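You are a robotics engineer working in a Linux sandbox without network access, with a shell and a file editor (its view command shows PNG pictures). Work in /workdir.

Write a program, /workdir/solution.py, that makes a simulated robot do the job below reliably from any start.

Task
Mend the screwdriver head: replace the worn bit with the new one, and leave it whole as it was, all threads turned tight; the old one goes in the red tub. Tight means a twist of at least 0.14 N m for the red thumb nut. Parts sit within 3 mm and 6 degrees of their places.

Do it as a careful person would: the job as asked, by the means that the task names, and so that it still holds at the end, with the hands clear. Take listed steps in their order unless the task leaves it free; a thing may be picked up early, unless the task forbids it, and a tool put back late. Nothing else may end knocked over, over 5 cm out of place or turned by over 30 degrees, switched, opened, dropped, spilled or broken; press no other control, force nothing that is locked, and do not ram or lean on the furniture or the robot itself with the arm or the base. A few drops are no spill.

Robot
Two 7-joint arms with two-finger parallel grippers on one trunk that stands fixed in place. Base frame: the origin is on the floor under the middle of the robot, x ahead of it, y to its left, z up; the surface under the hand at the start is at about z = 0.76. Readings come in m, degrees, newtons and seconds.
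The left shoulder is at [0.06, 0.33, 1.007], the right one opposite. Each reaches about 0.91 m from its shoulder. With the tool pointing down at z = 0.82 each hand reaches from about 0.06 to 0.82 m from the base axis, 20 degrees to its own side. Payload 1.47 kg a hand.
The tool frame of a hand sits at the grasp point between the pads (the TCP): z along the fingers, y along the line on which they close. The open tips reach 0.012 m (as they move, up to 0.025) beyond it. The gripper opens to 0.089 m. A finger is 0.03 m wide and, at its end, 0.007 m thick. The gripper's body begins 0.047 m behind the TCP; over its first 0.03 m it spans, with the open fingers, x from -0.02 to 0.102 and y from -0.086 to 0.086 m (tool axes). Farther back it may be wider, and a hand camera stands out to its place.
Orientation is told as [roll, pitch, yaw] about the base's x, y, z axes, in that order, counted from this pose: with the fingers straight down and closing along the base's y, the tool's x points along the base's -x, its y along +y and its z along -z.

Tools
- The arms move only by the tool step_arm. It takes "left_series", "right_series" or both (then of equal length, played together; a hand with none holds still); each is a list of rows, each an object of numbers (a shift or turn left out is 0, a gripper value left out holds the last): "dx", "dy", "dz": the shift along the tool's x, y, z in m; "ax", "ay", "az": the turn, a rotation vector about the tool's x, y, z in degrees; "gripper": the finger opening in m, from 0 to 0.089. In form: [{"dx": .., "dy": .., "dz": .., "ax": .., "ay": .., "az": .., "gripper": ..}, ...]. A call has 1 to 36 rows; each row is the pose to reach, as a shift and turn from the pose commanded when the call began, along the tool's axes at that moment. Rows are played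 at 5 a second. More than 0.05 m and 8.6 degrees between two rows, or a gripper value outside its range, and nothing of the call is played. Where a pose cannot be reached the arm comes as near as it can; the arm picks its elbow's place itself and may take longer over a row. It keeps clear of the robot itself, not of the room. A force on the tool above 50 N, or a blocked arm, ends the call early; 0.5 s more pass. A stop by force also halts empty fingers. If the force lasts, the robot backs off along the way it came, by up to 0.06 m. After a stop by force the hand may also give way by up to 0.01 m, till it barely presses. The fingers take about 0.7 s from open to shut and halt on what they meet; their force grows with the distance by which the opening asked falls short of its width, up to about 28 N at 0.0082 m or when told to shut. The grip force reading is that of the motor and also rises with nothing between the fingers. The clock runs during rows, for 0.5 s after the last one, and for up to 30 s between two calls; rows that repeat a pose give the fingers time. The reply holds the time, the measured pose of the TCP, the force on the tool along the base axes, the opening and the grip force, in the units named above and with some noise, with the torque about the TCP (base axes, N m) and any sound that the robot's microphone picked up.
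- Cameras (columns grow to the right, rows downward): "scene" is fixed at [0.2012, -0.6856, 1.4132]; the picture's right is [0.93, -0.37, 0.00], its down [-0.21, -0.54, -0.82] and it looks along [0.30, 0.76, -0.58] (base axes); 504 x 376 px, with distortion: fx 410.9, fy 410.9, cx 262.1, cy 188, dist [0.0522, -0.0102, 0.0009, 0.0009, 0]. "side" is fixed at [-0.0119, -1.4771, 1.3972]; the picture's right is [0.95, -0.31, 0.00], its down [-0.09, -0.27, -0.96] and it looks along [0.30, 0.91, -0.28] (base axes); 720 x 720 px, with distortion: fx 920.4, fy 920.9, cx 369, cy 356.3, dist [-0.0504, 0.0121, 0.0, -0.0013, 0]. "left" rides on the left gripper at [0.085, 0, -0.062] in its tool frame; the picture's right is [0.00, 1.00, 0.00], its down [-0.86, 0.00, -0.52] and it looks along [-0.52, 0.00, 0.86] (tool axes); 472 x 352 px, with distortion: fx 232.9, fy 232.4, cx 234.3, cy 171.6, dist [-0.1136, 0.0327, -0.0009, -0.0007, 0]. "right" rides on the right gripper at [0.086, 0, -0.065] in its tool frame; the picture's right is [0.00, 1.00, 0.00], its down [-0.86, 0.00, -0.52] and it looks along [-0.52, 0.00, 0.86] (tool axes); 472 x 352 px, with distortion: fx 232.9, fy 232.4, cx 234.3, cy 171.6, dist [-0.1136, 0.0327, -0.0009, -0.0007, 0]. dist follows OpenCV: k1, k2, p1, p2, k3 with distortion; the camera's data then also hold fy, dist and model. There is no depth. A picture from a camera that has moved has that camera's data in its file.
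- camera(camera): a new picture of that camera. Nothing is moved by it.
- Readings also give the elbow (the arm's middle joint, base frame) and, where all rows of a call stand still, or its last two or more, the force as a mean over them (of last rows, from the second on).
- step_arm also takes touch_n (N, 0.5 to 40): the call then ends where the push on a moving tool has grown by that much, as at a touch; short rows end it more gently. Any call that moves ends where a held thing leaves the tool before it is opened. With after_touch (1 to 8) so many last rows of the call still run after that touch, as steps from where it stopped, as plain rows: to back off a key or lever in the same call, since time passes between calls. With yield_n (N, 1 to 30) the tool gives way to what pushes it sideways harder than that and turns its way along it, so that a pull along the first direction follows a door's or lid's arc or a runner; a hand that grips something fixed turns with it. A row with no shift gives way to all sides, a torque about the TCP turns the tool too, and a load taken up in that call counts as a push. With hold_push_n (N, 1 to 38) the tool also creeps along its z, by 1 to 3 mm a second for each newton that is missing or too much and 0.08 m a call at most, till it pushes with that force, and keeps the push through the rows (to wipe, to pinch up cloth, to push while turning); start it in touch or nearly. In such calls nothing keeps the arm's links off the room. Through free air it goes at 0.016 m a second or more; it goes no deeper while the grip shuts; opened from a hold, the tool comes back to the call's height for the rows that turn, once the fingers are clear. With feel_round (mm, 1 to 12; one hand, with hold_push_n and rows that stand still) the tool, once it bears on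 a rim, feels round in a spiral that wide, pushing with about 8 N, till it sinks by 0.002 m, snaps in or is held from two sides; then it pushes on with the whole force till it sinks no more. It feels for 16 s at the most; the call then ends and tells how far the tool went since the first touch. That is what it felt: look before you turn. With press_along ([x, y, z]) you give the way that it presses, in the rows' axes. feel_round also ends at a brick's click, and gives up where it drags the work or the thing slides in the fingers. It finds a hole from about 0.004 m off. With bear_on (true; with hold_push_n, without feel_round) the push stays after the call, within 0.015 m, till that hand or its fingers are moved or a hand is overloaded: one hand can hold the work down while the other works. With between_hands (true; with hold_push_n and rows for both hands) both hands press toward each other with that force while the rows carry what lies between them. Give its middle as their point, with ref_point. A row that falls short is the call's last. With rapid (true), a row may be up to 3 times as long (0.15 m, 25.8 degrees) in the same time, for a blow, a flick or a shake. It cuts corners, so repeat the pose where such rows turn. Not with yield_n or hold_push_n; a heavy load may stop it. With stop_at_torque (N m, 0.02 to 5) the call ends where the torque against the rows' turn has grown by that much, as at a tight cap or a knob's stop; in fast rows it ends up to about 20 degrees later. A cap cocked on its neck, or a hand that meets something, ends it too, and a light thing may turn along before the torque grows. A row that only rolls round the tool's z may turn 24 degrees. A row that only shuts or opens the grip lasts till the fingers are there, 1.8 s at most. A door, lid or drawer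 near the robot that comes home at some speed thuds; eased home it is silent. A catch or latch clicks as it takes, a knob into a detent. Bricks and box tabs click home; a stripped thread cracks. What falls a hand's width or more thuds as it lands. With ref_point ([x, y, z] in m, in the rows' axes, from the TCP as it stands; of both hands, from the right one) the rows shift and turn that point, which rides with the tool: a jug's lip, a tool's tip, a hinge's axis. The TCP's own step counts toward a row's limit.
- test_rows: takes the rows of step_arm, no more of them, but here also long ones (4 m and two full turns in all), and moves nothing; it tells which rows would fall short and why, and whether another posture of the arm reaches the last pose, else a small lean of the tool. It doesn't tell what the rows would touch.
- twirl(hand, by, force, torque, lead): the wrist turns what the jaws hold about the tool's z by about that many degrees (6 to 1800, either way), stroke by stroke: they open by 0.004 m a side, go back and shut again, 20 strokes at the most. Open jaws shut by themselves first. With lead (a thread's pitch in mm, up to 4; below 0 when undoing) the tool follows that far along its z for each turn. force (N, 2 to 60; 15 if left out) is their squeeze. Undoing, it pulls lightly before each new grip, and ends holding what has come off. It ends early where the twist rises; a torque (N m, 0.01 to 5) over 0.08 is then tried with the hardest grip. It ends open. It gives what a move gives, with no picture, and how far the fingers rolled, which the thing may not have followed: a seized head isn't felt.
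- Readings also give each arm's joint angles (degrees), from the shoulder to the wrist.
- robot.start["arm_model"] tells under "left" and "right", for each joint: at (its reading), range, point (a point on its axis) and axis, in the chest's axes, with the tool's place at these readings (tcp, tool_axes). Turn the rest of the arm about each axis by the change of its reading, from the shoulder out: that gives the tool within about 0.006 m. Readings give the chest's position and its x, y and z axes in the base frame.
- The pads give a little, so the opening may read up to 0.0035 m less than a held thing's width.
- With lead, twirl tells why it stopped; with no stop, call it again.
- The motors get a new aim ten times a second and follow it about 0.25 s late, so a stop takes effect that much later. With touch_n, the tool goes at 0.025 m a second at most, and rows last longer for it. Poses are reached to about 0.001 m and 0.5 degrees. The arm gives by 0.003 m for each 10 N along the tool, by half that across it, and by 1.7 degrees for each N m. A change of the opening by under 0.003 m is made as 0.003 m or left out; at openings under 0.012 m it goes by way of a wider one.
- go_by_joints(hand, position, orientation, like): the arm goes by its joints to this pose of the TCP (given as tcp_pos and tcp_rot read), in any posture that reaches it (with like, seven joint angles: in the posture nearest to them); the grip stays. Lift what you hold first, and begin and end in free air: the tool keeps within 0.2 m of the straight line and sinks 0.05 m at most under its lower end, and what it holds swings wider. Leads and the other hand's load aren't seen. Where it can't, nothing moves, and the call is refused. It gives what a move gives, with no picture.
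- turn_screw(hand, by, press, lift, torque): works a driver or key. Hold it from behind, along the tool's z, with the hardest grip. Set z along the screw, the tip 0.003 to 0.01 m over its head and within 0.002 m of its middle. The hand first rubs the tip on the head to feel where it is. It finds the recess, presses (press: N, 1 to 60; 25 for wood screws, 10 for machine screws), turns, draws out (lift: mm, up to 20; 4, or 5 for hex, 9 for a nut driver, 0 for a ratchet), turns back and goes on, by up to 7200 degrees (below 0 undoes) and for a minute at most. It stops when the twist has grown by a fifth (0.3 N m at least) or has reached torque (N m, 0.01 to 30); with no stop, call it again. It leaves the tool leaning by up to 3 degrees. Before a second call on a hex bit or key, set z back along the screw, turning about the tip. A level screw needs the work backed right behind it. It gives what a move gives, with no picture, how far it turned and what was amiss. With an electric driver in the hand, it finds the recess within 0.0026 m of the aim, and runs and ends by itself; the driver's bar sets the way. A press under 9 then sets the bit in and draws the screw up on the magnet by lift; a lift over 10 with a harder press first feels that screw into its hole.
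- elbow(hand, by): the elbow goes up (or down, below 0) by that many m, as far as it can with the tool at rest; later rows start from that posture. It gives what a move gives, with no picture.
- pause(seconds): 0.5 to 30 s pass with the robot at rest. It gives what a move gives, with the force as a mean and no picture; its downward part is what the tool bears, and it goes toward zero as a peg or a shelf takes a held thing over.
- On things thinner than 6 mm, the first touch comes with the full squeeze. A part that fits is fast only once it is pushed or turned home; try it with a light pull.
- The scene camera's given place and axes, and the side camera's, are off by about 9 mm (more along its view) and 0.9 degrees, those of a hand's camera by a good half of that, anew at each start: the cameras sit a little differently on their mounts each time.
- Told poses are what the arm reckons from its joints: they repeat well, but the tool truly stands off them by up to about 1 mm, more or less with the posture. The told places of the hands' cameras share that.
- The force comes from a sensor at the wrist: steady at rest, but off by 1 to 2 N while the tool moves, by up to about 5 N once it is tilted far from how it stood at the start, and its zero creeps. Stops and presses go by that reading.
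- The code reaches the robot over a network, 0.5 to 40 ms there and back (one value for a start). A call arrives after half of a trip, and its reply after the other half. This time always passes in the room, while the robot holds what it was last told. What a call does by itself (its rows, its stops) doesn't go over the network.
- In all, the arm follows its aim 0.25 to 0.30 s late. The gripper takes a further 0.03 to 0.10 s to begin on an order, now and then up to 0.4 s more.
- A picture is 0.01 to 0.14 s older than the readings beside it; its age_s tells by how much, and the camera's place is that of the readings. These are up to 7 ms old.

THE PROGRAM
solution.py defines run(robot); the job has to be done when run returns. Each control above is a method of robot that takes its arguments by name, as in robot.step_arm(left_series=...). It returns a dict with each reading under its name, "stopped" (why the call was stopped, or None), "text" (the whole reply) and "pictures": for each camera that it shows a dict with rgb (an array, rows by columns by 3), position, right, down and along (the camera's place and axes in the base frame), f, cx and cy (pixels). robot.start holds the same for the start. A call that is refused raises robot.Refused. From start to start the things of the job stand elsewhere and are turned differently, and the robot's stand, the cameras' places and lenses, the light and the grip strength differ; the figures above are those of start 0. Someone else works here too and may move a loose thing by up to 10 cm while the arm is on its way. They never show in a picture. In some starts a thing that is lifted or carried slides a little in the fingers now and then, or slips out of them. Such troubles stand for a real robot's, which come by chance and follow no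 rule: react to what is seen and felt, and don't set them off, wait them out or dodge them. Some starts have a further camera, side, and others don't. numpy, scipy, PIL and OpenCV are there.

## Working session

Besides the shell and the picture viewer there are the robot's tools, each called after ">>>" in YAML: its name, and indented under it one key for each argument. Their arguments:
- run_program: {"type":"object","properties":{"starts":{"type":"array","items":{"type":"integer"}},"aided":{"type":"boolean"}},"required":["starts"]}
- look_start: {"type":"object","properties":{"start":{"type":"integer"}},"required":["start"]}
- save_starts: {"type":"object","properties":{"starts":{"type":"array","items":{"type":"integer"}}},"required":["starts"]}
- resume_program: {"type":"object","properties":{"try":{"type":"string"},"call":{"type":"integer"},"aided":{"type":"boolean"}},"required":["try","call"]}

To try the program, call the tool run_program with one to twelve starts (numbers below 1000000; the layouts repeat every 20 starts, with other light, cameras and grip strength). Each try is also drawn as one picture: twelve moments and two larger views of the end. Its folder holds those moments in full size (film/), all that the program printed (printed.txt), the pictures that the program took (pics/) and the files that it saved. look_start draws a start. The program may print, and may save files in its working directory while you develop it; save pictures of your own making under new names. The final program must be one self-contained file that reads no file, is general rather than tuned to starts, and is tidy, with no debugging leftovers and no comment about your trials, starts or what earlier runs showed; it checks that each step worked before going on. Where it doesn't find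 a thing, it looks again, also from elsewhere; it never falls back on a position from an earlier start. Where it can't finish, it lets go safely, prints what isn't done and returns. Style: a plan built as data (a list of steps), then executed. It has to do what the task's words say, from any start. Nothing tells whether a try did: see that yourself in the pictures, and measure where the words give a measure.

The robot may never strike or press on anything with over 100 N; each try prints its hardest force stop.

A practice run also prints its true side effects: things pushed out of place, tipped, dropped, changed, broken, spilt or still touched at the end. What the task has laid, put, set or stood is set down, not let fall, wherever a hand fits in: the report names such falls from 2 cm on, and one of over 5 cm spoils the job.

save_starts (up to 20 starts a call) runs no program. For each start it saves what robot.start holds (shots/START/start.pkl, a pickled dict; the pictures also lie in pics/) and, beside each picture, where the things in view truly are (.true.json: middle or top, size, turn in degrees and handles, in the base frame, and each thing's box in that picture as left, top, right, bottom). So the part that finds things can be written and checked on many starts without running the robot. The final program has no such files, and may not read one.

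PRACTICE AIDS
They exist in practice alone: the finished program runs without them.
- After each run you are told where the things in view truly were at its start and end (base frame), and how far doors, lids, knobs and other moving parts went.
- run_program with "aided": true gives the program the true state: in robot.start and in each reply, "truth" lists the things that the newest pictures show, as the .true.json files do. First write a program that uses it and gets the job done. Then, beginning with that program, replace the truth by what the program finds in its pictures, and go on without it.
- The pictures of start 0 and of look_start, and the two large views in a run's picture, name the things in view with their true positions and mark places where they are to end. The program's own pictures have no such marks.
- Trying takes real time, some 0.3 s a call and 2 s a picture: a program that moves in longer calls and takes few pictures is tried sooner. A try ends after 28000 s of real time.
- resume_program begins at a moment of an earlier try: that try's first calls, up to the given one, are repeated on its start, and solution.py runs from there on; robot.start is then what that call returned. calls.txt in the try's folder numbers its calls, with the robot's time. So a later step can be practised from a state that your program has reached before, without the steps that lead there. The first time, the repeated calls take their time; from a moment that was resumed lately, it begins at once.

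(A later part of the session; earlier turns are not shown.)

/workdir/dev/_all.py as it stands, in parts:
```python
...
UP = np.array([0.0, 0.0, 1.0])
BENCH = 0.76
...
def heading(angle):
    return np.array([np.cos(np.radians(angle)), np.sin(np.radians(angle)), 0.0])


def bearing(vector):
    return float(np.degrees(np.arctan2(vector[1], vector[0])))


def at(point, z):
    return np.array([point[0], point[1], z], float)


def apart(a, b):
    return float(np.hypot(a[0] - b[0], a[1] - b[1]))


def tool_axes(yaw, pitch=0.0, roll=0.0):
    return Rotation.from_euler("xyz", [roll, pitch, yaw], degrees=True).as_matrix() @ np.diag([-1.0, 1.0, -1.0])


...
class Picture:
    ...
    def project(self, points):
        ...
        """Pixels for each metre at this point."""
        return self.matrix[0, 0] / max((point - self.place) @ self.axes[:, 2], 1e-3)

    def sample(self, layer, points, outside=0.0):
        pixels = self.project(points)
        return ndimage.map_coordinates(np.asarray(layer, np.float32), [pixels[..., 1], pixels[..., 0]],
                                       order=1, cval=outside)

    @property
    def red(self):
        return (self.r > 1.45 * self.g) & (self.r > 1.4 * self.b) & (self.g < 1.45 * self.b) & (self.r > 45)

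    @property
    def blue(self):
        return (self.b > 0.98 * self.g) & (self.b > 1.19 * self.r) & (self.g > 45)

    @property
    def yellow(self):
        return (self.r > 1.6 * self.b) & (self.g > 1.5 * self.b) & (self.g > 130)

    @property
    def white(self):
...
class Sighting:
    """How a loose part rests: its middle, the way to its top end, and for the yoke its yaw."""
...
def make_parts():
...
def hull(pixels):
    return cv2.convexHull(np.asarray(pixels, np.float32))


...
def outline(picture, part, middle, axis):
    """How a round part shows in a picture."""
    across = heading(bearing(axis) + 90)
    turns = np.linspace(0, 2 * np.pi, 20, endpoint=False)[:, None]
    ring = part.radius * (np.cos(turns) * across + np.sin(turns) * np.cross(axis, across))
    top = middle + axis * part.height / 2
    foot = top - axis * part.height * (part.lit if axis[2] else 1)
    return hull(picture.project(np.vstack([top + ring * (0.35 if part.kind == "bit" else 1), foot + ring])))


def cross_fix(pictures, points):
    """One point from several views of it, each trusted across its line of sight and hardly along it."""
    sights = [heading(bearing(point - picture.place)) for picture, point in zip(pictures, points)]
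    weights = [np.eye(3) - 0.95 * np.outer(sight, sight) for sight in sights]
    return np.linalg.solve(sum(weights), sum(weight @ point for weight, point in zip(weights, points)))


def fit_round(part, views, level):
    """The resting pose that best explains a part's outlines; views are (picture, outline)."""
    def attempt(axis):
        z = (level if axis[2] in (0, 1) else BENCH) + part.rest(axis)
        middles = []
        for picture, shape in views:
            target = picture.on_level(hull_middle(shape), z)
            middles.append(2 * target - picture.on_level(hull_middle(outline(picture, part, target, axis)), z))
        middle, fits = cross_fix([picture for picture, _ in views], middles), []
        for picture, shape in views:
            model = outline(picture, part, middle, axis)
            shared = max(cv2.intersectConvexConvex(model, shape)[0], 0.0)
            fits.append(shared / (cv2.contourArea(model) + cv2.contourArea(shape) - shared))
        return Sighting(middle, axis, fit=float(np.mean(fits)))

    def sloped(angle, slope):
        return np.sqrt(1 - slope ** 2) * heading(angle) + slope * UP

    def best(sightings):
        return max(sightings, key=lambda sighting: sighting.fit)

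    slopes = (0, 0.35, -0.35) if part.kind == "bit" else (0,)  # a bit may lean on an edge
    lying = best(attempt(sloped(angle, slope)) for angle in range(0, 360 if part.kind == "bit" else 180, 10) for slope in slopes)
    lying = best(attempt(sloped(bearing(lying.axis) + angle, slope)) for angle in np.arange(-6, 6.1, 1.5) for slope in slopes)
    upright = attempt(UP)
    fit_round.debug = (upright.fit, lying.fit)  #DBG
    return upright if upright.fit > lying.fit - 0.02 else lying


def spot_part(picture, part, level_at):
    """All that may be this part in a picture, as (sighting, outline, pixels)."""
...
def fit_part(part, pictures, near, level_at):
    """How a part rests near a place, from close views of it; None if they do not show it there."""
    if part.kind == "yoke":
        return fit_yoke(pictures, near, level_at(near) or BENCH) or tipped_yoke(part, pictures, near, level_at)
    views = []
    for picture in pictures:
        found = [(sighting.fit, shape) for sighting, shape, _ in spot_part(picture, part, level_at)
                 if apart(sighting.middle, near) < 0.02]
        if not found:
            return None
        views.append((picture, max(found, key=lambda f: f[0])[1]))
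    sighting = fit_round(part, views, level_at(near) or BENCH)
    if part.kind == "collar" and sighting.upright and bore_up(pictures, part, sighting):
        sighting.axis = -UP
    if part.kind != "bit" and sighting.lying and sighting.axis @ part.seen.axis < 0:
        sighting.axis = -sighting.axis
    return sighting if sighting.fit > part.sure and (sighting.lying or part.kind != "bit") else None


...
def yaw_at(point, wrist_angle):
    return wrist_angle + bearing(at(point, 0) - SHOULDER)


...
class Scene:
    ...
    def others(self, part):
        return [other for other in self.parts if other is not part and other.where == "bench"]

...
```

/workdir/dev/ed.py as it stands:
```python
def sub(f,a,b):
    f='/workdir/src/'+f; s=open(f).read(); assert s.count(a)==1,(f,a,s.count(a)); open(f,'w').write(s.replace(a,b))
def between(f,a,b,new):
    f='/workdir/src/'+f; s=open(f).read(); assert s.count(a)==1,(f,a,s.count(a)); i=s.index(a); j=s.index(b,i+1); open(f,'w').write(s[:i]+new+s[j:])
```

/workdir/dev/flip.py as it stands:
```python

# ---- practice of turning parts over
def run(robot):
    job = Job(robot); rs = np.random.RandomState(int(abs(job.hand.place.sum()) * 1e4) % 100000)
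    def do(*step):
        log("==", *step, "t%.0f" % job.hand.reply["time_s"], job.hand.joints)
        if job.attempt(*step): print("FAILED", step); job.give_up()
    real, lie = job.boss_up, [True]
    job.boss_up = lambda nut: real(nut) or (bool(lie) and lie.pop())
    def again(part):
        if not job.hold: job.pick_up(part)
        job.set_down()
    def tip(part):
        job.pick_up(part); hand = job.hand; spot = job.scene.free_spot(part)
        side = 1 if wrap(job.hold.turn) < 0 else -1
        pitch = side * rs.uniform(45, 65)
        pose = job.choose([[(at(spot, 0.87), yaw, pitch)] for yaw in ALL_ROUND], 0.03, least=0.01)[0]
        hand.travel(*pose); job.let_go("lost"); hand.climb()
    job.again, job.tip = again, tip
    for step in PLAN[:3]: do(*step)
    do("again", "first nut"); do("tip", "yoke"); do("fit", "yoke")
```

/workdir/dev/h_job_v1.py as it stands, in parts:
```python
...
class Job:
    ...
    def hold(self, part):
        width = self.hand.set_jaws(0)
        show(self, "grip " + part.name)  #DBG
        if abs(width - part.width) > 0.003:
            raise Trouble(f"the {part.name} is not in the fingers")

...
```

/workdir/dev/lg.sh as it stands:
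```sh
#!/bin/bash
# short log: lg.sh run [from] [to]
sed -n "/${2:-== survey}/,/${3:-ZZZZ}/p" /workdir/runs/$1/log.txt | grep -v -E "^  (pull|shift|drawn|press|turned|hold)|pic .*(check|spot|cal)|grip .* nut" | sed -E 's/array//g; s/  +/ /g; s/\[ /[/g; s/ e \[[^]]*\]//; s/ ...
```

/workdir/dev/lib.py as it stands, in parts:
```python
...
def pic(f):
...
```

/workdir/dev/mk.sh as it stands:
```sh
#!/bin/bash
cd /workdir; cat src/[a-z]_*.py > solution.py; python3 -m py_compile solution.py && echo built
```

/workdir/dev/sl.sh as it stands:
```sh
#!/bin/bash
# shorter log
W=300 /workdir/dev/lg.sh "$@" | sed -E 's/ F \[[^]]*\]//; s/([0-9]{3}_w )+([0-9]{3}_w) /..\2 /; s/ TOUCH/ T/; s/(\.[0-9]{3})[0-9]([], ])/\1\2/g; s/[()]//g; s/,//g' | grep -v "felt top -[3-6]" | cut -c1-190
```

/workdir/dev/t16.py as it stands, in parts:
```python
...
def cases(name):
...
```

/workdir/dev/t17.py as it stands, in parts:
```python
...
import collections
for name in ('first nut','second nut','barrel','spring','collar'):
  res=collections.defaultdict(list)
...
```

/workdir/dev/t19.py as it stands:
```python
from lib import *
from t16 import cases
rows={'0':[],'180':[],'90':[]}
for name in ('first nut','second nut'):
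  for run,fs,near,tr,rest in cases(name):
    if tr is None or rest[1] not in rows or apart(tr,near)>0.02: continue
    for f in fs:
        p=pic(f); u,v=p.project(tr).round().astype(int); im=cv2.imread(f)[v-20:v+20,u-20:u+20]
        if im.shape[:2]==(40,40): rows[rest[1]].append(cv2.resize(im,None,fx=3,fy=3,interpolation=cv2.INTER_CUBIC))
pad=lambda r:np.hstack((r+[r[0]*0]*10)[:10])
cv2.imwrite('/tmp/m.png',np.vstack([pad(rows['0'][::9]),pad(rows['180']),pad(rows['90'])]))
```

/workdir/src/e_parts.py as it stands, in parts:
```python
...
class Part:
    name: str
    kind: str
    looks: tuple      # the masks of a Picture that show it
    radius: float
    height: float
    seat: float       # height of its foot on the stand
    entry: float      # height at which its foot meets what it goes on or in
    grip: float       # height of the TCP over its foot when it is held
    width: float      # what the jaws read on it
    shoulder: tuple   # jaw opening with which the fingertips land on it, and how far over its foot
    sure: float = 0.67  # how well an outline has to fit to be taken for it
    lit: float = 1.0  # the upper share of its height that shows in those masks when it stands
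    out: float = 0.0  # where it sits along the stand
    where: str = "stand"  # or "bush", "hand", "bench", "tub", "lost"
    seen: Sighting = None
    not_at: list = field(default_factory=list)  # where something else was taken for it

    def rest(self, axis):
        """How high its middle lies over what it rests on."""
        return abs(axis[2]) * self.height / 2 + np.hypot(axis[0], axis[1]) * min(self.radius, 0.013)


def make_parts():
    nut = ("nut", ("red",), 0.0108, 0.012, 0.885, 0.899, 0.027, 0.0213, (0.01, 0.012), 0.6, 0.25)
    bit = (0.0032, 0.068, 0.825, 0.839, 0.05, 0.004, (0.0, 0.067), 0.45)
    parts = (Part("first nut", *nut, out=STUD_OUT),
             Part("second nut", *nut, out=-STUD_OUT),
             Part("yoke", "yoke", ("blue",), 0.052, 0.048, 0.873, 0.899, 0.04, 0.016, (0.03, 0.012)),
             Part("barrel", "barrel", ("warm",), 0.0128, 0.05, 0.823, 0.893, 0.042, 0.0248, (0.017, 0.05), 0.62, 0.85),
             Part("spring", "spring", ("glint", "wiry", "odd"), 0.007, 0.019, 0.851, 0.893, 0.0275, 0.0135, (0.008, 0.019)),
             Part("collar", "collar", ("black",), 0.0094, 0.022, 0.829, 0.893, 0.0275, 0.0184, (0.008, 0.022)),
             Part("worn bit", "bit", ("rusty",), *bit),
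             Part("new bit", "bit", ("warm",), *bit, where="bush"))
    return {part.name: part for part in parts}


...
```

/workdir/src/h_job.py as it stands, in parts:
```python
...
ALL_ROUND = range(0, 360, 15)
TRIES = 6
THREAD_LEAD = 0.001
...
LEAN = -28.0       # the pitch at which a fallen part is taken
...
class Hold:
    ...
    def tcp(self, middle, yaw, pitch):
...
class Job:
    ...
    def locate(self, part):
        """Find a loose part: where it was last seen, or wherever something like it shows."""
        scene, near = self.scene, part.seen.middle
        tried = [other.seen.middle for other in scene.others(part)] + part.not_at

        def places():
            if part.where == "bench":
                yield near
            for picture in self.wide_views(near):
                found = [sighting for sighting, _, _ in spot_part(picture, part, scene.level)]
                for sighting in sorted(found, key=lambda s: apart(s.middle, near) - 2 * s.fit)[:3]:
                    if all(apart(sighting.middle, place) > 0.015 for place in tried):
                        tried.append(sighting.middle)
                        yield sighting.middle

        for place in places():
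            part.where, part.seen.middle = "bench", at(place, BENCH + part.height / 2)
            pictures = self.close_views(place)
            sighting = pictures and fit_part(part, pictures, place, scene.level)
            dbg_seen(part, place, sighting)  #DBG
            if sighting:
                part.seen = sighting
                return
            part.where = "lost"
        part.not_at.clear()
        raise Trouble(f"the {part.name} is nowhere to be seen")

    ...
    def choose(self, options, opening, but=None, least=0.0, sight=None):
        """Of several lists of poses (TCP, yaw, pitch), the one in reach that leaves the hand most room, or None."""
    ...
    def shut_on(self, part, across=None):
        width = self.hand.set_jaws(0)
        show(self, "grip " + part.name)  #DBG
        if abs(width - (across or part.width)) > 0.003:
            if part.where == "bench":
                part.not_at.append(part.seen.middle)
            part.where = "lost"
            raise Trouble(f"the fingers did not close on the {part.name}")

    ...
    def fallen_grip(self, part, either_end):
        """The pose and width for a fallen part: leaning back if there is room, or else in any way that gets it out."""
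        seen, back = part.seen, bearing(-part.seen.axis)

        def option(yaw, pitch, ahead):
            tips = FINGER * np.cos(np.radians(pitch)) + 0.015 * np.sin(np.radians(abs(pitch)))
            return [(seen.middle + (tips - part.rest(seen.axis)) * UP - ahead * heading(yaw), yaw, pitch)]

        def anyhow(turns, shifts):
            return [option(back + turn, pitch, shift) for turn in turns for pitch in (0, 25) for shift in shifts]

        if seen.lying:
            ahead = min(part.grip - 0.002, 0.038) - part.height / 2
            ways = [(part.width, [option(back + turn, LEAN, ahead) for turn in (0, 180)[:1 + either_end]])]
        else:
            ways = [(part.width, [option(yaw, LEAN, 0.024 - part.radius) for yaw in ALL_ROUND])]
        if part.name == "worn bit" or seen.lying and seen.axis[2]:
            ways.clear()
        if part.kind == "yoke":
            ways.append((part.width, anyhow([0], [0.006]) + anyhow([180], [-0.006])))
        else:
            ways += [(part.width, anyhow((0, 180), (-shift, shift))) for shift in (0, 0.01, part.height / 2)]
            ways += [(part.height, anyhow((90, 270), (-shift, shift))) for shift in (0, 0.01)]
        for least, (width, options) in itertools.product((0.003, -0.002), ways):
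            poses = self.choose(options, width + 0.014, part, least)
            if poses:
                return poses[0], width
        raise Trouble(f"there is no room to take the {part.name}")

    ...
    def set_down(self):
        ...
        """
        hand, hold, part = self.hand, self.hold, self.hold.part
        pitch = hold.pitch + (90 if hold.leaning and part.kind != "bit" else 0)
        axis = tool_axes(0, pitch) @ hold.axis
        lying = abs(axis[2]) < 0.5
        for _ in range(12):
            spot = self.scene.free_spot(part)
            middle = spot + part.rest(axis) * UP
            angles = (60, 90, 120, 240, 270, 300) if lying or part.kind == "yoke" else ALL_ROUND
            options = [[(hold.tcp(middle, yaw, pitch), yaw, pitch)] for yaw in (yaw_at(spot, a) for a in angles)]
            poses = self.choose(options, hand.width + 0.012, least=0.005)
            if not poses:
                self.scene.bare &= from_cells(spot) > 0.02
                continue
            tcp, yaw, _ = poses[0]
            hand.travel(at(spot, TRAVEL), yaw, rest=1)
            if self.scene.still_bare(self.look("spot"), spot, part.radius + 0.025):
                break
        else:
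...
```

```bash
cd /workdir && for r in 3 4; do echo "### $r"; dev/sl.sh 025_start$r | sed -n '/== again/,$p' | cut -c1-170 | head -70; done
```

```text
### 3
== again first nut t233 [30.4 -12.2 11.2 125.9 2.6 66.2 -152.3]
015_c 016_c  seen first nut at [0.470 -0.352 ] -> [0.471 -0.352 0.766 ] [0. 0. 1.] 0.0 0.87 true [0.471 -0.352 0.766] -95.0 0
 boss -0.6 t251 [0.471 -0.352 0.797] [0.0 -0.1 -120.0] w 0.015 T
 fallen -0.0 t262 [0.482 -0.345 0.789] [-0.4 -28.1 -149.9] w 0.035 T
 down first nut 1.0 t275 [0.550 -0.105 0.785] [-0.4 62.1 -93.4] w 0.022 T
018_c 019_c  seen first nut at [0.551 -0.082] -> [0.551 -0.084 0.770] [0.1 1.  0. ] 0.0 0.62 true [0.551 -0.083 0.77] -3.0 90
 fallen -0.1 t298 [0.553 -0.065 0.789] [0.0 -27.9 -95.5] w 0.035 T
 TROUBLE the fingers did not close on the first nut t300 [0.553 -0.063 0.792] [0.2 -27.9 -95.6] w 0.0179
..041_w  TROUBLE the first nut is nowhere to be seen t396 [0.348 -0.442 0.999] [-0.2 30.9 84.4] w 0.0888
043_w 044_c 045_c  seen first nut at [0.551 -0.086] -> [0.551 -0.086 0.770] [0.08 1.  0. ] 0.0 0.65 true [0.551 -0.085 0.77] 5.0 90
 fallen 0.1 t435 [0.551 -0.105 0.789] [-0.1 -27.9 85.5] w 0.0356
 down first nut 2.4 t453 [0.555 -0.100 0.787] [-0.2 62.0 -78.6] w 0.021 T
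047_c 048_c  seen first nut at [0.552 -0.081] -> [0.553 -0.080 0.766 ] [0. 0. 1.] 0.0 0.86 true [0.553 -0.081 0.766] 157.0 0
 boss -0.3 t472 [0.553 -0.081 0.797] [0.0 0.1 -0.1] w 0.015 T
 down first nut -0.1 t496 [0.551 -0.081 0.786] [-0.2 0.1 -3.3] w 0.022 T
== tip yoke t500 [-10.5 19.4 44.1 94.2 -14.2 72.2 -140.4]
 grip yoke t513 [0.437 -0.194 0.912] [-0.1 0.1 -171.5] w 0.016
== fit yoke t528 [26.5 45.6 35.8 61.6 13.4 104.4 59.5]
052_w 053_c 054_c  seen yoke at [0.274 0.146] -> [0.300 0.148 0.784 ] [0. 0. 1.] -87.8 1.0 true [0.292 0.149 0.784] -88.0 0
 grip yoke t563 [0.300 0.148 0.800] [0.0 0.0 2.3] w 0.016
 TROUBLE the part slipped in the fingers t568 [0.381 -0.055 0.990] [-0.2 0.0 -47.8] w 0.0 heard: thud 
056_w 057_c 058_c  seen yoke at [0.340 0.012] -> [0.362 -0.002 0.784 ] [0. 0. 1.] -125.5 1.0 true [0.355 0.003 0.784] -125.0 0
 grip yoke t599 [0.362 -0.002 0.799] [0.0 0.0 -35.3] w 0.016
060_h  sunk yoke 1.3 t616 [0.438 -0.194 0.913] [0.0 0.1 8.7] w 0.016 T
 felt top 0.2 t626 [0.437 -0.194 0.910] [-0.1 0.0 -171.7] w 0.028 T
### 4
== again first nut t234 [-19.5 -31.2 32.9 137.1 17.6 70.6 -166.3]
015_c 016_c  seen first nut at [0.423 -0.282] -> [0.423  -0.282 0.766 ] [0. 0. 1.] 0.0 0.87 true [0.423 -0.283 0.766] -141.0 0
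 boss -0.1 t249 [0.423 -0.282 0.797] [0.0 -0.1 -179.9] w 0.015 T
 fallen -0.6 t260 [0.434 -0.289 0.788] [-0.1 -28.1 150.1] w 0.0355
 down first nut 0.4 t274 [0.414 -0.304 0.785] [0.3 61.8 -112.1] w 0.021 T
018_c 019_c  seen first nut at [0.423 -0.282] -> [0.426 -0.284 0.770] [0.1 1.  0. ] 0.0 0.65 true [0.426 -0.283 0.77] -22.0 90
 fallen -0.6 t298 [0.428 -0.265 0.788] [0.0 -27.9 -95.3] w 0.0355
 TROUBLE the part slipped in the fingers t305 [0.422 -0.287 0.936] [0.1 19.3 -97.8] w 0.0 heard: thud 
..043_w  TROUBLE the first nut is nowhere to be seen t377 [0.457 0.237 1.001] [0.1 31.3 -158.6] w 0.0887
..066_w  TROUBLE the first nut is nowhere to be seen t452 [0.458 0.238 0.997] [0.1 31.0 -158.6] w 0.0887
== tip yoke t455 [41. 27.9 28.4 70.4 -37.4 64.4 53. ]
 grip yoke t466 [0.539 -0.172 0.912] [0.2 0.0 132.3] w 0.016
== fit yoke t478 [6.9 48.9 27. 58.1 27.6 106. 61.5]
069_w 070_c 071_c  seen yoke at [0.465 0.040] -> [0.489 0.029 0.784 ] [0. 0. 1.] -115.8 1.0 true [0.482 0.033 0.784] -116.0 0
 grip yoke t507 [0.489 0.030 0.800] [-0.1 -0.3 -25.6] w 0.016
073_h  sunk yoke 1.3 t525 [0.539 -0.171 0.913] [0.1 -0.1 -47.3] w 0.016 T
 felt top 0.1 t536 [0.539 -0.172 0.910] [0.0 -0.1 132.3] w 0.028 T
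```

```bash
cd /workdir && for r in 6 7; do echo "### $r"; dev/sl.sh 025_start$r | sed -n '/== again/,$p' | cut -c1-150 | head -34; done; grep -c "slipped" runs/01[4-9]_*/log.txt runs/02[013]_*/log.txt | grep -v ":0" | tr '\n' ' '; ls -d runs/01[4-9]_* runs/02[013]_* | wc -l
```

```text
### 6
== again first nut t249 [14.7 -6.4 9.2 120.1 1.1 66.2 -151. ]
015_c 016_c  seen first nut at [0.527 -0.189] -> [0.528 -0.189 0.766 ] [0. 0. 1.] 0.0 0.85 true [0.528 -0.19 0.766] -118.0 0
 boss -0.2 t265 [0.527 -0.189 0.797] [0.1 0.0 -150.1] w 0.014 T
 fallen -0.3 t278 [0.539 -0.196 0.788] [0.0 -28.1 150.0] w 0.034 T
 down first nut 0.7 t292 [0.522 -0.213 0.784] [0.0 61.9 -103.3] w 0.022 T
018_c 019_c  seen first nut at [0.527 -0.190] -> [0.528 -0.192 0.770] [0.48 0.88 0. ] 0.0 0.73 true [0.528 -0.192 0.77] -13.0 90
 fallen -0.4 t315 [0.528 -0.192 0.788] [-0.1 25.0 -118.7] w 0.035 T
 down first nut 0.1 t327 [0.528 -0.19 0.789] [0.0 24.9 -103.6] w 0.023 T
021_c 022_c  seen first nut at [0.528 -0.190] -> [0.528 -0.190 0.770] [-0.17 0.98 0. ] 0.0 0.66 true [0.528 -0.19 0.77] 2.0 90
 fallen -0.5 t352 [0.528 -0.190 0.788] [0.1 24.9 -80.0] w 0.0356
 down first nut 0.0 t363 [0.528 -0.190 0.789] [0.0 25.0 -73.1] w 0.022 T
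024_c 025_c  seen first nut at [0.528 -0.189] -> [0.528 -0.189 0.770] [-0.27 0.96 0. ] 0.0 0.69 true [0.528 -0.189 0.77] 11.0 90
 fallen -0.3 t389 [0.528 -0.189 0.788] [0.0 25.1 -74.6] w 0.035 T
 TROUBLE the part slipped in the fingers t397 [0.527 -0.189 0.819] [-0.3 25.0 -73.6] w 0.0188
029_w 030_c 031_c  seen first nut at [0.528 -0.206] -> [0.528 -0.206  0.766 ] [0. 0. 1.] 0.0 0.86 true [0.528 -0.206 0.766] 32.0 180
 boss 3.0 t438 [0.529 -0.206 0.794] [0.0 0.0 -15.0] w 0.015 T
 fallen -0.4 t451 [0.539 -0.212 0.788] [0.0 -27.8 149.9] w 0.0356
 TROUBLE the fingers did not close on the first nut t452 [0.543 -0.214 0.791] [-0.1 -27.6 149.9] w 0.0
..054_w  TROUBLE the first nut is nowhere to be seen t558 [0.253 0.262 0.998] [-0.1 31.1 -175.4] w 0.0888
== tip yoke t562 [53. 29.8 46. 68.9 -52.2 90.2 90.6]
 grip yoke t578 [0.578 -0.037 0.912] [0.1 0.1 161.3] w 0.016
== fit yoke t590 [36.7 46.2 -9. 56.6 37.6 127.4 36.6]
057_w 058_c 059_c  seen yoke at [0.352 0.032] -> [0.379 0.033 0.784 ] [0. 0. 1.] -90.5 1.0 true None None None
 grip yoke t620 [0.379 0.032 0.800] [0.1 0.1 -0.6] w 0.016
061_h  sunk yoke 1.3 t639 [0.579 -0.037 0.913] [0.0 -0.1 -18.8] w 0.016 T
 felt top 0.1 t649 [0.579 -0.037 0.910] [0.0 -0.1 161.1] w 0.028 T
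### 7
== again first nut t237 [42.3 -41.4 -29.4 143.9 -19.8 74.3 -130.9]
015_c 016_c  seen first nut at [0.405 0.016] -> [0.405 0.016 0.766 ] [0. 0. 1.] 0.0 0.87 true [0.406 0.017 0.766] -69.0 0
 boss 0.7 t253 [0.405 0.016 0.796] [0.1 0.1 15.0] w 0.015 T
 fallen -1.3 t264 [0.392 0.02 0.787] [-0.1 -28.0 -14.7] w 0.0353
 down first nut 0.2 t280 [0.383 0.022 0.784] [0.2 62.1 165.3] w 0.022 T
018_c 019_c  seen first nut at [0.405 0.017 ] -> None true [0.406 0.018 0.77] 75.0 90
020_w 021_c 022_c  seen first nut at [0.403 0.017] -> None true [0.406 0.018 0.77] 75.0 90
..043_w  TROUBLE the first nut is nowhere to be seen t381 [0.528 -0.442 1.0] [-0.1 30.7 97.4] w 0.0884
045_w 046_c 047_c  seen first nut at [0.403 0.016] -> [0.405 0.016 0.770] [1.  0.08 0. ] 0.0 0.69 true [0.406 0.018 0.77] 75.0 90
 fallen -1.0 t415 [0.424 0.018 0.788] [0.0 -28.0 -175.5] w 0.0349
 down first nut 2.5 t427 [0.385 0.016 0.789] [0.1 62.0 -179.9] w 0.018 T
049_c 050_c  seen first nut at [0.405 0.016] -> [0.405 0.017 0.766 ] [0. 0. 1.] 0.0 0.91 true None None None
 boss 3.7 t445 [0.406 0.017 0.793] [0.0 -0.1 -90.0] w 0.015 T
 fallen -1.2 t455 [0.396 0.027 0.787] [0.0 -28.1 -45.2] w 0.0357
 TROUBLE the fingers did not close on the first nut t457 [0.396 0.029 0.790] [0.4 -28.0 -45.2] w 0.0
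..073_w  TROUBLE the first nut is nowhere to be seen t557 [0.528 -0.442 1.000] [-0.1 30.9 97.3] w 0.0888
== tip yoke t560 [4.9 -5.2 -4. 106.5 -31.8 76.9 90.4]
 grip yoke t573 [0.386 -0.143 0.912] [0.0 -0.1 176.0] w 0.016
== fit yoke t586 [72. 17. -11. 107.4 -61.4 73.5 -59.9]
076_w 077_c 078_c  seen yoke at [0.518 0.012] -> [0.497 0.026 0.784 ] [0. 0. 1.] 60.0 1.0 true [0.505 0.023 0.784] 60.0 0
 grip yoke t615 [0.497 0.026 0.799] [0.3 0.2 -30.1] w 0.016
080_h  sunk yoke 1.0 t634 [0.388 -0.142 0.912] [-0.1 0.0 175.1] w 0.016 T
 felt top -0.7 t641 [0.387 -0.142 0.909] [0.0 0.0 176.1] w 0.028 T
runs/019_start12/log.txt:1 runs/019_start9/log.txt:1 runs/020_start13/log.txt:7 runs/020_start14/log.txt:7 runs/020_start15/log.txt:7 runs/020_start16/log.txt:9 runs/021_start12/log.txt:3 runs/021_start33/log.txt:1 runs/021_start9/log.txt:1 38
```

```bash
cd /workdir/dev && python3 t19.py
```

```text
(no output)
```

View /tmp/m.png

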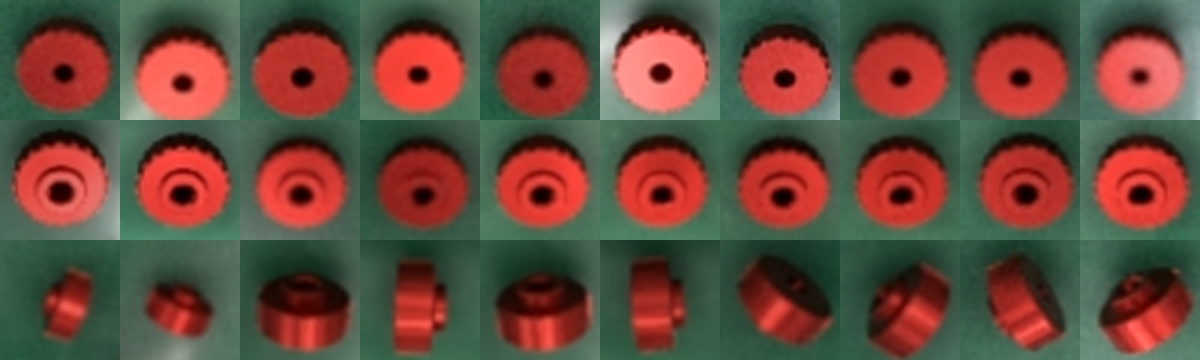

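```bash
cd /workdir/dev && cp -r ../src /tmp/src_bak && python3 - <<'E'
from ed import *
between('e_parts.py','    top = middle + axis * part.height / 2\n    foot','\n\ndef cross_fix','''    profile = {"bit": ((0, 1), (1, 0.35)), "nut": ((0, 0.5), (0.33, 1), (1, 1))}.get(part.kind, ((0, 1), (1, 1)))
    if axis[2] and part.lit < 1:
        profile = ((1 - part.lit, 1), (1, 1))
    return hull(picture.project(np.vstack([middle + (share - 0.5) * part.height * axis + size * ring for share, size in profile])))
''')
sub('e_parts.py','''range(0, 360 if part.kind == "bit" else 180, 10)''','''range(0, 360 if part.kind in ("bit", "nut") else 180, 10)''')
sub('b_pic.py','''    @property
    def blue(self):''','''    @property
    def reddish(self):
        return (self.r > K1 * self.g) & (self.r > K2 * self.b)

    @property
    def blue(self):''')
between('e_parts.py','    views = []\n    for picture in pictures:\n        found = [(sighting.fit','    if part.kind == "collar" and sighting.upright','''    shapes = [[(picture, shape) for sighting, shape, _ in spot_part(picture, part, level_at) if apart(sighting.middle, near) < 0.02]
              for picture in pictures]
    if not all(shapes):
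        return None
    sighting = max((fit_round(part, views, level_at(near) or BENCH) for views in itertools.product(*shapes)), key=lambda s: s.fit)
''')
E
cat > t22.py <<'E'
from lib import *
import _all
from t16 import cases
cs=[c for n in ('first nut','second nut') for c in cases(n) if c[4] and c[4][1]=='90']
print(len(cs))
for run,fs,near,tr,rest in cs:
    ps=[pic(f) for f in fs]; out=[]
    for k1,k2 in ((0.9,1.0),(1.0,1.1),(1.1,1.15),(1.25,1.25)):
        _all.K1,_all.K2=k1,k2
        part=make_parts()['first nut']; part.seen=Sighting(np.zeros(3),UP); part.looks=('reddish',)
        s=fit_part(part,ps,at(near,0.77),lambda p:BENCH if apart(p,near)<0.04 else None)
        out.append('     -      ' if not s else '%s %.2f %4.1f %5.0f'%('L' if s.lying else 'U',s.fit,apart(s.middle,tr)*1000,bearing(s.axis)))
    print(run[-11:],fs[0][-14:-10],*out,rest,sep='|')
E
python3 t22.py
```

```text
12
020_start15|p013|     -      |L 0.80  1.3   -82|L 0.85  1.4   -82|L 0.89  1.3   -83|('8.0', '90')
/025_start3|p018|L 0.81  1.3   -98|L 0.84  1.2   -98|L 0.86  1.1   -97|L 0.89  0.9   -93|('-3.0', '90')
/025_start3|p044|L 0.81  0.7   -82|L 0.85  0.8   -83|L 0.87  0.8   -83|L 0.90  0.8   -84|('5.0', '90')
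/025_start4|p018|L 0.80  0.8  -117|L 0.82  0.9  -119|L 0.82  1.0  -120|L 0.82  3.2    67|('-22.0', '90')
/025_start6|p018|L 0.81  0.7  -103|L 0.84  0.7  -105|L 0.85  0.8  -108|L 0.85  0.8  -110|('-13.0', '90')
/025_start6|p021|L 0.81  0.7   -97|L 0.83  2.1    92|L 0.86  2.0    92|L 0.87  2.0    92|('2.0', '90')
/025_start6|p024|L 0.81  2.5    93|L 0.83  2.4    96|L 0.85  2.3   100|L 0.87  2.2   102|('11.0', '90')
/025_start7|p018|L 0.81  1.6   160|L 0.83  1.6   163|L 0.85  1.5   163|L 0.88  1.6   163|('75.0', '90')
/025_start7|p021|L 0.80  2.6   -13|L 0.86  1.1   166|L 0.89  0.9   167|L 0.91  1.1   168|('75.0', '90')
/025_start7|p046|L 0.81  2.4   -13|L 0.86  0.9   167|L 0.89  0.9   167|L 0.90  0.9   167|('75.0', '90')
020_start16|p058|L 0.82  1.6   -63|L 0.85  1.5   -63|L 0.86  1.5   -63|L 0.87  1.7   -61|('-155.0', '90')
020_start16|p084|L 0.82  1.5   -60|L 0.85  1.1   122|L 0.86  0.8   118|L 0.88  0.8   117|('-155.0', '90')
```

```bash
cd /workdir/dev && python3 - <<'E'
from ed import *
sub('b_pic.py','(self.r > K1 * self.g) & (self.r > K2 * self.b)','self.r > 1.25 * np.maximum(self.g, self.b)')
sub('e_parts.py','nut = ("nut", ("red",),','nut = ("nut", ("red", "reddish"),')
between('h_job.py','        if seen.lying:\n            ahead = min(','        if part.name == "worn bit" or seen.lying','''        deeper = 0.006 if part.kind == "nut" else 0  # its head is too thin for the very corners of the fingers
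        if seen.lying:
            ahead = min(part.grip - 0.002, 0.038) - part.height / 2 - deeper
            ways = [(part.width, [option(back + turn, LEAN, ahead)]) for turn in (0, 180)[:1 + either_end]]
        else:
            ways = [(part.width, [option(yaw, LEAN, 0.024 - part.radius - deeper) for yaw in ALL_ROUND])]
''')
between('h_job.py','            angles = (60, 90, 120, 240, 270, 300) if lying','            poses = self.choose(options, hand.width + 0.012, least=0.005)','''            angles = (60, 90, 120, 240, 270, 300) if part.kind == "yoke" else ALL_ROUND
            options = [[(hold.tcp(middle, yaw, pitch), yaw, pitch)] for yaw in (yaw_at(spot, a) for a in angles)]
            if lying:  # there has to be room to take it again
                for poses in options:
                    back = bearing(-tool_axes(*poses[0][1:]) @ hold.axis)
                    poses.append((spot + 0.03 * UP - 0.015 * heading(back), back, LEAN))
''')
sub('h_job.py','''        tried = [other.seen.middle for other in scene.others(part)] + part.not_at
''','''        tried = [other.seen.middle for other in scene.others(part)]
        tried += [a for a, b in itertools.combinations(part.missed, 2) if apart(a, b) < 0.015]
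''')
sub('h_job.py','part.not_at.clear()','part.missed.clear()')
sub('h_job.py','part.not_at.append','part.missed.append')
sub('e_parts.py','not_at: list = field(default_factory=list)  # where something else was taken for it','missed: list = field(default_factory=list)  # where the fingers did not find it')
sub('h_job.py','TRIES = 6','TRIES = 8')
E
sed -i "s/for name in ('first nut','second nut','barrel','spring','collar')/for name in sys.argv[1:]/" t17.py; time python3 t17.py "first nut" "second nut" barrel spring collar | cut -c1-700
```

```text
first nut ('0', 'U') 0.84 0.84 0.84 0.85 0.85 0.85 0.85 0.85 0.85 0.85 0.85 0.85 0.86 0.86 0.86 0.86 0.86 0.86 0.86 0.86 0.86 0.87 0.87 0.87 0.87 0.87 0.87 0.87 0.87 0.88 0.88 0.88 0.88 0.89
first nut ('180', 'U') 0.86 0.86 0.87 0.87 0.88
first nut ('90', 'L') 0.82 0.85 0.87 0.88 0.88 0.89 0.90 0.90 0.90 0.91
first nut (None, 'U') 0.91
second nut ('0', 'U') 0.82 0.82 0.84 0.85 0.85 0.85 0.85 0.86 0.86 0.86 0.86 0.86 0.86 0.86 0.86 0.86 0.87 0.87 0.87 0.87 0.87 0.87 0.88 0.88 0.88 0.88 0.88 0.88 0.88 0.89 0.89
second nut ('180', 'U') 0.89
second nut (None, 'U') 0.83 0.88
second nut ('90', 'L') 0.87 0.88
barrel ('0', 'U') 0.72(/019_start8 p043) 0.86 0.87 0.87 0.87 0.87 0.87 0.88 0.88 0.88 0.88 0.88 0.88 0.88 0.88 0.88 0.88 0.88 0.89 0.89 0.89 0.89 0.89 0.89 0.89 0.89 0.89 0.90 0.90 0.90 0.90 0.90 0.90 0.90 0.90 0.90 0.90 0.91
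barrel (None, 'U') 0.89 0.90
barrel (None, 'L') 0.92
barrel ('0', None) 020_start16p115
barrel ('90', 'L') 0.92 0.92
spring ('0', 'U') 0.86 0.86 0.87 0.87 0.87 0.88 0.88 0.88 0.88 0.88 0.88 0.88 0.89 0.89 0.89 0.89 0.89 0.89 0.90 0.90 0.90 0.90 0.90 0.90 0.91 0.91 0.91 0.91 0.92 0.92 0.92 0.92 0.92 0.92 0.92 0.92 0.93 0.94
spring (None, 'L') 0.87 0.88
spring (None, 'U') 0.91
spring ('90', 'L') 0.75(021_start12 p088) 0.75(021_start12 p131) 0.75(021_start12 p157) 0.78(021_start12 p195) 0.82
spring (None, None) 021_start12p191 021_start12p266
collar ('0', 'U') 0.76(024_start19 p072) 0.77(024_start19 p067) 0.84 0.85 0.87 0.88 0.88 0.89 0.89 0.89 0.89 0.89 0.90 0.91 0.91 0.91 0.91 0.91 0.91 0.92 0.92 0.92 0.92 0.92 0.92 0.92 0.92 0.92 0.92 0.92 0.92 0.92 0.93 0.93 0.93 0.93 0.94 0.94 0.94 0.95 0.95 0.95
collar (None, None) /014_start5p027 /014_start5p032 /014_start5p040 /014_start5p043 /014_start5p048 /014_start5p051 /014_start5p056 /014_start5p061
collar (None, 'U') 0.60(020_start13 p110)
collar ('90', 'L') 0.72(021_start12 p070) 0.79(021_start12 p063) 0.80 0.87 0.89 0.91 0.94
collar (None, 'I') 0.92
real	0m37.139s
user	0m35.290s
sys	0m0.828s
```

```bash
cd /workdir/dev && python3 - <<'E'
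from ed import *
sub('e_parts.py','(0.01, 0.012), 0.6, 0.25)','(0.01, 0.012), 0.67, 0.25)')
E
sed -i 's/pitch = side \* rs.uniform(45, 65)/pitch = side * rs.uniform(80, 85)/; s/at(spot, 0.87), yaw, pitch/at(spot, 0.83 if side > 0 else 0.875), yaw, pitch/' flip.py; ./mk.sh; cat flip.py >> ../solution.py; echo "TRIES=4" >> ../solution.py
```

```text
built
```

>>> run_program:
  starts: [3,4,6,7,10,11]
  aided: true

```text
start 3: the program ran to its end; ended at 615 s after 395 calls; force stops 0; side effects: head nose is still touched; picture: runs/026_start3/film.png
truly, at the start (base frame, m): service stand middle [0.437, -0.195, 0.83], turned -82.0 degrees; new bit middle [0.428, -0.485, 0.8], turned -122.0 degrees; brass barrel middle [0.437, -0.195, 0.848], turned -82.0 degrees; nose yoke middle [0.428, -0.196, 0.897], turned -82.0 degrees; red thumb nut middle [0.431, -0.155, 0.891], turned -82.0 degrees; red thumb nut middle [0.442, -0.234, 0.891], turned -82.0 degrees; head scrap top [0.465, 0.052, 0.764], turned -77.0 degrees; red tub middle [0.465, 0.052, 0.777], turned -77.0 degrees; module holder middle [0.591, 0.197, 0.775], turned -89.0 degrees
truly, at the end (base frame, m): service stand middle [0.437, -0.195, 0.83], turned -82.0 degrees; new bit middle [0.428, -0.485, 0.8], turned -122.0 degrees; brass barrel middle [0.437, -0.195, 0.848], turned -82.0 degrees; nose yoke middle [0.429, -0.196, 0.897], turned -82.0 degrees; red thumb nut middle [0.362, -0.052, 0.766], turned -62.0 degrees; red thumb nut middle [0.375, -0.343, 0.766], turned 100.0 degrees; head scrap top [0.465, 0.052, 0.764], turned -77.0 degrees; round sticker middle [0.646, -0.313, 0.76], turned -22.0 degrees; tape strip middle [0.597, -0.376, 0.76], turned -92.0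 degrees; red tub middle [0.465, 0.052, 0.777], turned -77.0 degrees; green bit stand middle [0.428, -0.485, 0.769], turned -122.0 degrees; screwdriver head leaflet middle [0.788, -0.221, 0.893], turned -93.0 degrees; module holder middle [0.591, 0.197, 0.775], turned -89.0 degrees; torn foam tray middle [0.688, -0.534, 0.767], turned -95.0 degrees
truly, parts that move: test button slides from 0 (shut) to 2 (open) mm: -0 at the start, -0 to -0 on the way, -0 at the end; tester power switch turns from -24 (shut) to 24 (open) degrees: -24 at the start, -24 to -24 on the way, -24 at the end; separator door turns from 0 (shut) to 110 (open) degrees: 0 at the start, 0 to 0 on the way, 0 at the end; screwdriver trigger turns from 0 (shut) to 3 (open) degrees: -0 at the start, -0 to -0 on the way, -0 at the end; screwdriver direction switch slides from -4 (shut) to 4 (open) mm: -4 at the start, -4 to -4 on the way, -4 at the end
t423 tip yoke : the arm fell short of its aim
t480 tip yoke : the arm fell short of its aim
t518 tip yoke : the arm fell short of its aim
t549 tip yoke : the part slipped in the fingers
FAILED ('tip', 'yoke')

start 4: the program ran to its end; ended at 482 s after 318 calls; force stops 0; side effects: head nose is still touched; picture: runs/026_start4/film.png
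truly, at the start (base frame, m): service stand middle [0.539, -0.172, 0.83], turned -138.0 degrees; new bit middle [0.579, -0.359, 0.8], turned -115.0 degrees; brass barrel middle [0.539, -0.172, 0.848], turned -138.0 degrees; nose yoke middle [0.534, -0.166, 0.897], turned -138.0 degrees; red thumb nut middle [0.569, -0.145, 0.891], turned -138.0 degrees; red thumb nut middle [0.51, -0.199, 0.891], turned -138.0 degrees; head scrap top [0.483, 0.231, 0.764], turned -53.0 degrees; red tub middle [0.483, 0.231, 0.777], turned -53.0 degrees; green bit stand middle [0.579, -0.359, 0.769], turned -115.0 degrees
truly, at the end (base frame, m): service stand middle [0.539, -0.172, 0.83], turned -138.0 degrees; new bit middle [0.579, -0.359, 0.8], turned -115.0 degrees; brass barrel middle [0.539, -0.172, 0.848], turned -138.0 degrees; nose yoke middle [0.534, -0.166, 0.897], turned -138.0 degrees; red thumb nut middle [0.462, -0.313, 0.766], turned -151.0 degrees; red thumb nut middle [0.391, -0.232, 0.766], turned -104.0 degrees; head scrap top [0.483, 0.231, 0.764], turned -53.0 degrees; tape strip middle [0.689, -0.232, 0.76], turned -90.0 degrees; green bit stand middle [0.579, -0.359, 0.769], turned -115.0 degrees; screwdriver head leaflet middle [0.814, -0.076, 0.893], turned -88.0 degrees; torn foam tray middle [0.787, -0.385, 0.767], turned -92.0 degrees; red tub middle [0.483, 0.231, 0.777], turned -53.0 degrees; auto-feed screwdriver middle [0.642, -0.561, 0.782], turned -139.0 degrees
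truly, parts that move: screwdriver trigger turns from 0 (shut) to 3 (open) degrees: -0 at the start, -0 to -0 on the way, -0 at the end; separator door turns from 0 (shut) to 110 (open) degrees: 0 at the start, 0 to 0 on the way, 0 at the end; screwdriver direction switch slides from -4 (shut) to 4 (open) mm: -4 at the start, -4 to -4 on the way, -4 at the end

start 6: the program ran to its end; ended at 624 s after 401 calls; force stops 0; side effects: head nose is still touched; picture: runs/026_start6/film.png
truly, at the start (base frame, m): service stand middle [0.579, -0.038, 0.83], turned -109.0 degrees; new bit middle [0.575, -0.322, 0.8], turned -61.0 degrees; brass barrel middle [0.579, -0.038, 0.848], turned -109.0 degrees; nose yoke middle [0.571, -0.035, 0.897], turned -109.0 degrees; red thumb nut middle [0.592, 0.0, 0.891], turned -109.0 degrees; red thumb nut middle [0.566, -0.076, 0.891], turned -109.0 degrees; head scrap top [0.557, 0.138, 0.764], turned -85.0 degrees; red tub middle [0.557, 0.138, 0.777], turned -85.0 degrees
truly, at the end (base frame, m): service stand middle [0.578, -0.036, 0.83], turned -107.0 degrees; new bit middle [0.575, -0.322, 0.8], turned -61.0 degrees; brass barrel middle [0.577, -0.037, 0.848], turned -107.0 degrees; nose yoke middle [0.57, -0.033, 0.897], turned -107.0 degrees; red thumb nut middle [0.579, -0.197, 0.766], turned -115.0 degrees; red thumb nut middle [0.417, -0.028, 0.766], turned -120.0 degrees; head scrap top [0.557, 0.138, 0.764], turned -85.0 degrees; red tub middle [0.557, 0.138, 0.777], turned -85.0 degrees; round sticker middle [0.728, -0.143, 0.76], turned -16.0 degrees; tape strip middle [0.686, -0.21, 0.76], turned -87.0 degrees; screwdriver head leaflet middle [0.84, -0.042, 0.893],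 turned -86.0 degrees; green bit stand middle [0.575, -0.322, 0.769], turned -61.0 degrees; torn foam tray middle [0.79, -0.359, 0.767], turned -90.0 degrees; module holder middle [0.626, 0.36, 0.775], turned -83.0 degrees; reject tub middle [0.852, 0.256, 0.777], turned -82.0 degrees
truly, parts that move: screwdriver direction switch slides from -4 (shut) to 4 (open) mm: -4 at the start, -4 to -4 on the way, -4 at the end; screwdriver trigger turns from 0 (shut) to 3 (open) degrees: -0 at the start, -0 to -0 on the way, -0 at the end; separator door turns from 0 (shut) to 110 (open) degrees: 0 at the start, 0 to 0 on the way, 0 at the end
t186 take_off second nut : the part slipped in the fingers
t314 again first nut : the first nut is not where it was seen

start 7: the program ran to its end; ended at 552 s after 362 calls; force stops 0; side effects: head nose is still touched; picture: runs/026_start7/film.png
truly, at the start (base frame, m): service stand middle [0.388, -0.143, 0.83], turned -94.0 degrees; new bit middle [0.534, -0.327, 0.8], turned -59.0 degrees; brass barrel middle [0.388, -0.143, 0.848], turned -94.0 degrees; nose yoke middle [0.38, -0.142, 0.897], turned -94.0 degrees; red thumb nut middle [0.391, -0.103, 0.891], turned -94.0 degrees; red thumb nut middle [0.385, -0.183, 0.891], turned -94.0 degrees; head scrap top [0.417, 0.201, 0.764], turned -86.0 degrees; green bit stand middle [0.534, -0.327, 0.769], turned -59.0 degrees; red tub middle [0.417, 0.201, 0.777], turned -86.0 degrees; tape strip middle [0.657, -0.227, 0.76], turned -86.0 degrees
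truly, at the end (base frame, m): service stand middle [0.388, -0.143, 0.83], turned -94.0 degrees; new bit middle [0.534, -0.327, 0.8], turned -59.0 degrees; brass barrel middle [0.388, -0.143, 0.848], turned -94.0 degrees; nose yoke middle [0.38, -0.142, 0.897], turned -94.0 degrees; red thumb nut middle [0.358, -0.301, 0.766], turned -117.0 degrees; red thumb nut middle [0.324, 0.006, 0.766], turned -17.0 degrees; head scrap top [0.417, 0.201, 0.764], turned -86.0 degrees; green bit stand middle [0.534, -0.327, 0.769], turned -59.0 degrees; tape strip middle [0.657, -0.227, 0.76], turned -86.0 degrees; round sticker middle [0.698, -0.159, 0.76], turned -15.0 degrees; red tub middle [0.417, 0.201, 0.777], turned -86.0 degrees; screwdriver head leaflet middle [0.817, -0.061, 0.893], turned -83.0 degrees
truly, parts that move: separator door turns from 0 (shut) to 110 (open) degrees: 0 at the start, 0 to 0 on the way, 0 at the end; vibration dial turns from -110 (shut) to 110 (open) degrees: -0 at the start, -0 to -0 on the way, -0 at the end; screwdriver trigger turns from 0 (shut) to 3 (open) degrees: -0 at the start, -0 to -0 on the way, -0 at the end; screwdriver direction switch slides from -4 (shut) to 4 (open) mm: -4 at the start, -4 to -4 on the way, -4 at the end

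start 10: the program ran to its end; ended at 490 s after 312 calls; force stops 0; side effects: none; picture: runs/026_start10/film.png
truly, at the start (base frame, m): service stand middle [0.478, -0.117, 0.83], turned -173.0 degrees; new bit middle [0.494, -0.348, 0.8], turned -74.0 degrees; brass barrel middle [0.478, -0.117, 0.848], turned -173.0 degrees; nose yoke middle [0.477, -0.108, 0.897], turned -173.0 degrees; red thumb nut middle [0.517, -0.112, 0.891], turned -173.0 degrees; red thumb nut middle [0.438, -0.121, 0.891], turned -173.0 degrees; head scrap top [0.618, 0.172, 0.764], turned -107.0 degrees; green bit stand middle [0.494, -0.348, 0.769], turned -74.0 degrees
truly, at the end (base frame, m): service stand middle [0.478, -0.117, 0.83], turned -173.0 degrees; new bit middle [0.494, -0.348, 0.8], turned -74.0 degrees; brass barrel middle [0.478, -0.117, 0.848], turned -173.0 degrees; nose yoke middle [0.478, -0.108, 0.897], turned -174.0 degrees; red thumb nut middle [0.585, -0.236, 0.766], turned 178.0 degrees; red thumb nut middle [0.453, 0.043, 0.766], turned 112.0 degrees; head scrap top [0.618, 0.172, 0.764], turned -107.0 degrees; green bit stand middle [0.494, -0.348, 0.769], turned -74.0 degrees; tape strip middle [0.683, -0.265, 0.76], turned -97.0 degrees; round sticker middle [0.737, -0.207, 0.76], turned -27.0 degrees; red tub middle [0.618, 0.172, 0.777], turned -107.0 degrees; screwdriver head leaflet middle [0.883, -0.129, 0.893], turned -98.0 degrees; torn foam tray middle [0.759, -0.43, 0.767], turned -100.0 degrees
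truly, parts that move: separator door turns from 0 (shut) to 110 (open) degrees: 0 at the start, 0 to 0 on the way, 0 at the end; screwdriver trigger turns from 0 (shut) to 3 (open) degrees: -0 at the start, -0 to -0 on the way, -0 at the end; screwdriver direction switch slides from -4 (shut) to 4 (open) mm: -4 at the start, -4 to -4 on the way, -4 at the end

start 11: the program ran to its end; ended at 544 s after 356 calls; force stops 0; side effects: head nose is still touched; picture: runs/026_start11/film.png
truly, at the start (base frame, m): service stand middle [0.462, -0.213, 0.83], turned -106.0 degrees; new bit middle [0.447, -0.358, 0.8], turned -85.0 degrees; brass barrel middle [0.462, -0.213, 0.848], turned -106.0 degrees; nose yoke middle [0.454, -0.211, 0.897], turned -106.0 degrees; red thumb nut middle [0.473, -0.175, 0.891], turned -106.0 degrees; red thumb nut middle [0.451, -0.251, 0.891], turned -106.0 degrees; head scrap top [0.446, 0.176, 0.764], turned -94.0 degrees; red tub middle [0.446, 0.176, 0.777], turned -94.0 degrees; green bit stand middle [0.447, -0.358, 0.769], turned -85.0 degrees; tape strip middle [0.612, -0.267, 0.76], turned -89.0 degrees; module holder middle [0.573, 0.305, 0.775], turned -85.0 degrees
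truly, at the end (base frame, m): service stand middle [0.462, -0.213, 0.83], turned -106.0 degrees; new bit middle [0.447, -0.358, 0.8], turned -85.0 degrees; brass barrel middle [0.462, -0.213, 0.848], turned -106.0 degrees; nose yoke middle [0.455, -0.211, 0.897], turned -106.0 degrees; red thumb nut middle [0.561, -0.404, 0.766], turned -146.0 degrees; red thumb nut middle [0.303, -0.187, 0.766], turned -45.0 degrees; head scrap top [0.446, 0.176, 0.764], turned -94.0 degrees; green bit stand middle [0.447, -0.358, 0.769], turned -85.0 degrees; tape strip middle [0.612, -0.267, 0.76], turned -89.0 degrees; round sticker middle [0.657, -0.201, 0.76], turned -18.0 degrees; screwdriver head leaflet middle [0.788, -0.108, 0.893], turned -94.0 degrees; torn foam tray middle [0.711, -0.419, 0.767], turned -92.0 degrees; red tub middle [0.446, 0.176, 0.777], turned -94.0 degrees; auto-feed screwdriver middle [0.568, -0.595, 0.782], turned -138.0 degrees
truly, parts that move: tester power switch turns from -24 (shut) to 24 (open) degrees: -24 at the start, -24 to -24 on the way, -24 at the end; screwdriver trigger turns from 0 (shut) to 3 (open) degrees: -0 at the start, -0 to -0 on the way, -0 at the end; separator door turns from 0 (shut) to 110 (open) degrees: 0 at the start, 0 to 0 on the way, 0 at the end; screwdriver direction switch slides from -4 (shut) to 4 (open) mm: -4 at the start, -4 to -4 on the way, -4 at the end; manual feed button slides from 0 (shut) to 2 (open) mm: -0 at the start, -0 to -0 on the way, -0 at the end; change bit button slides from 0 (shut) to 2 (open) mm: -0 at the start, -0 to -0 on the way, -0 at the end
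t133 take_off first nut : the part slipped in the fingers
```

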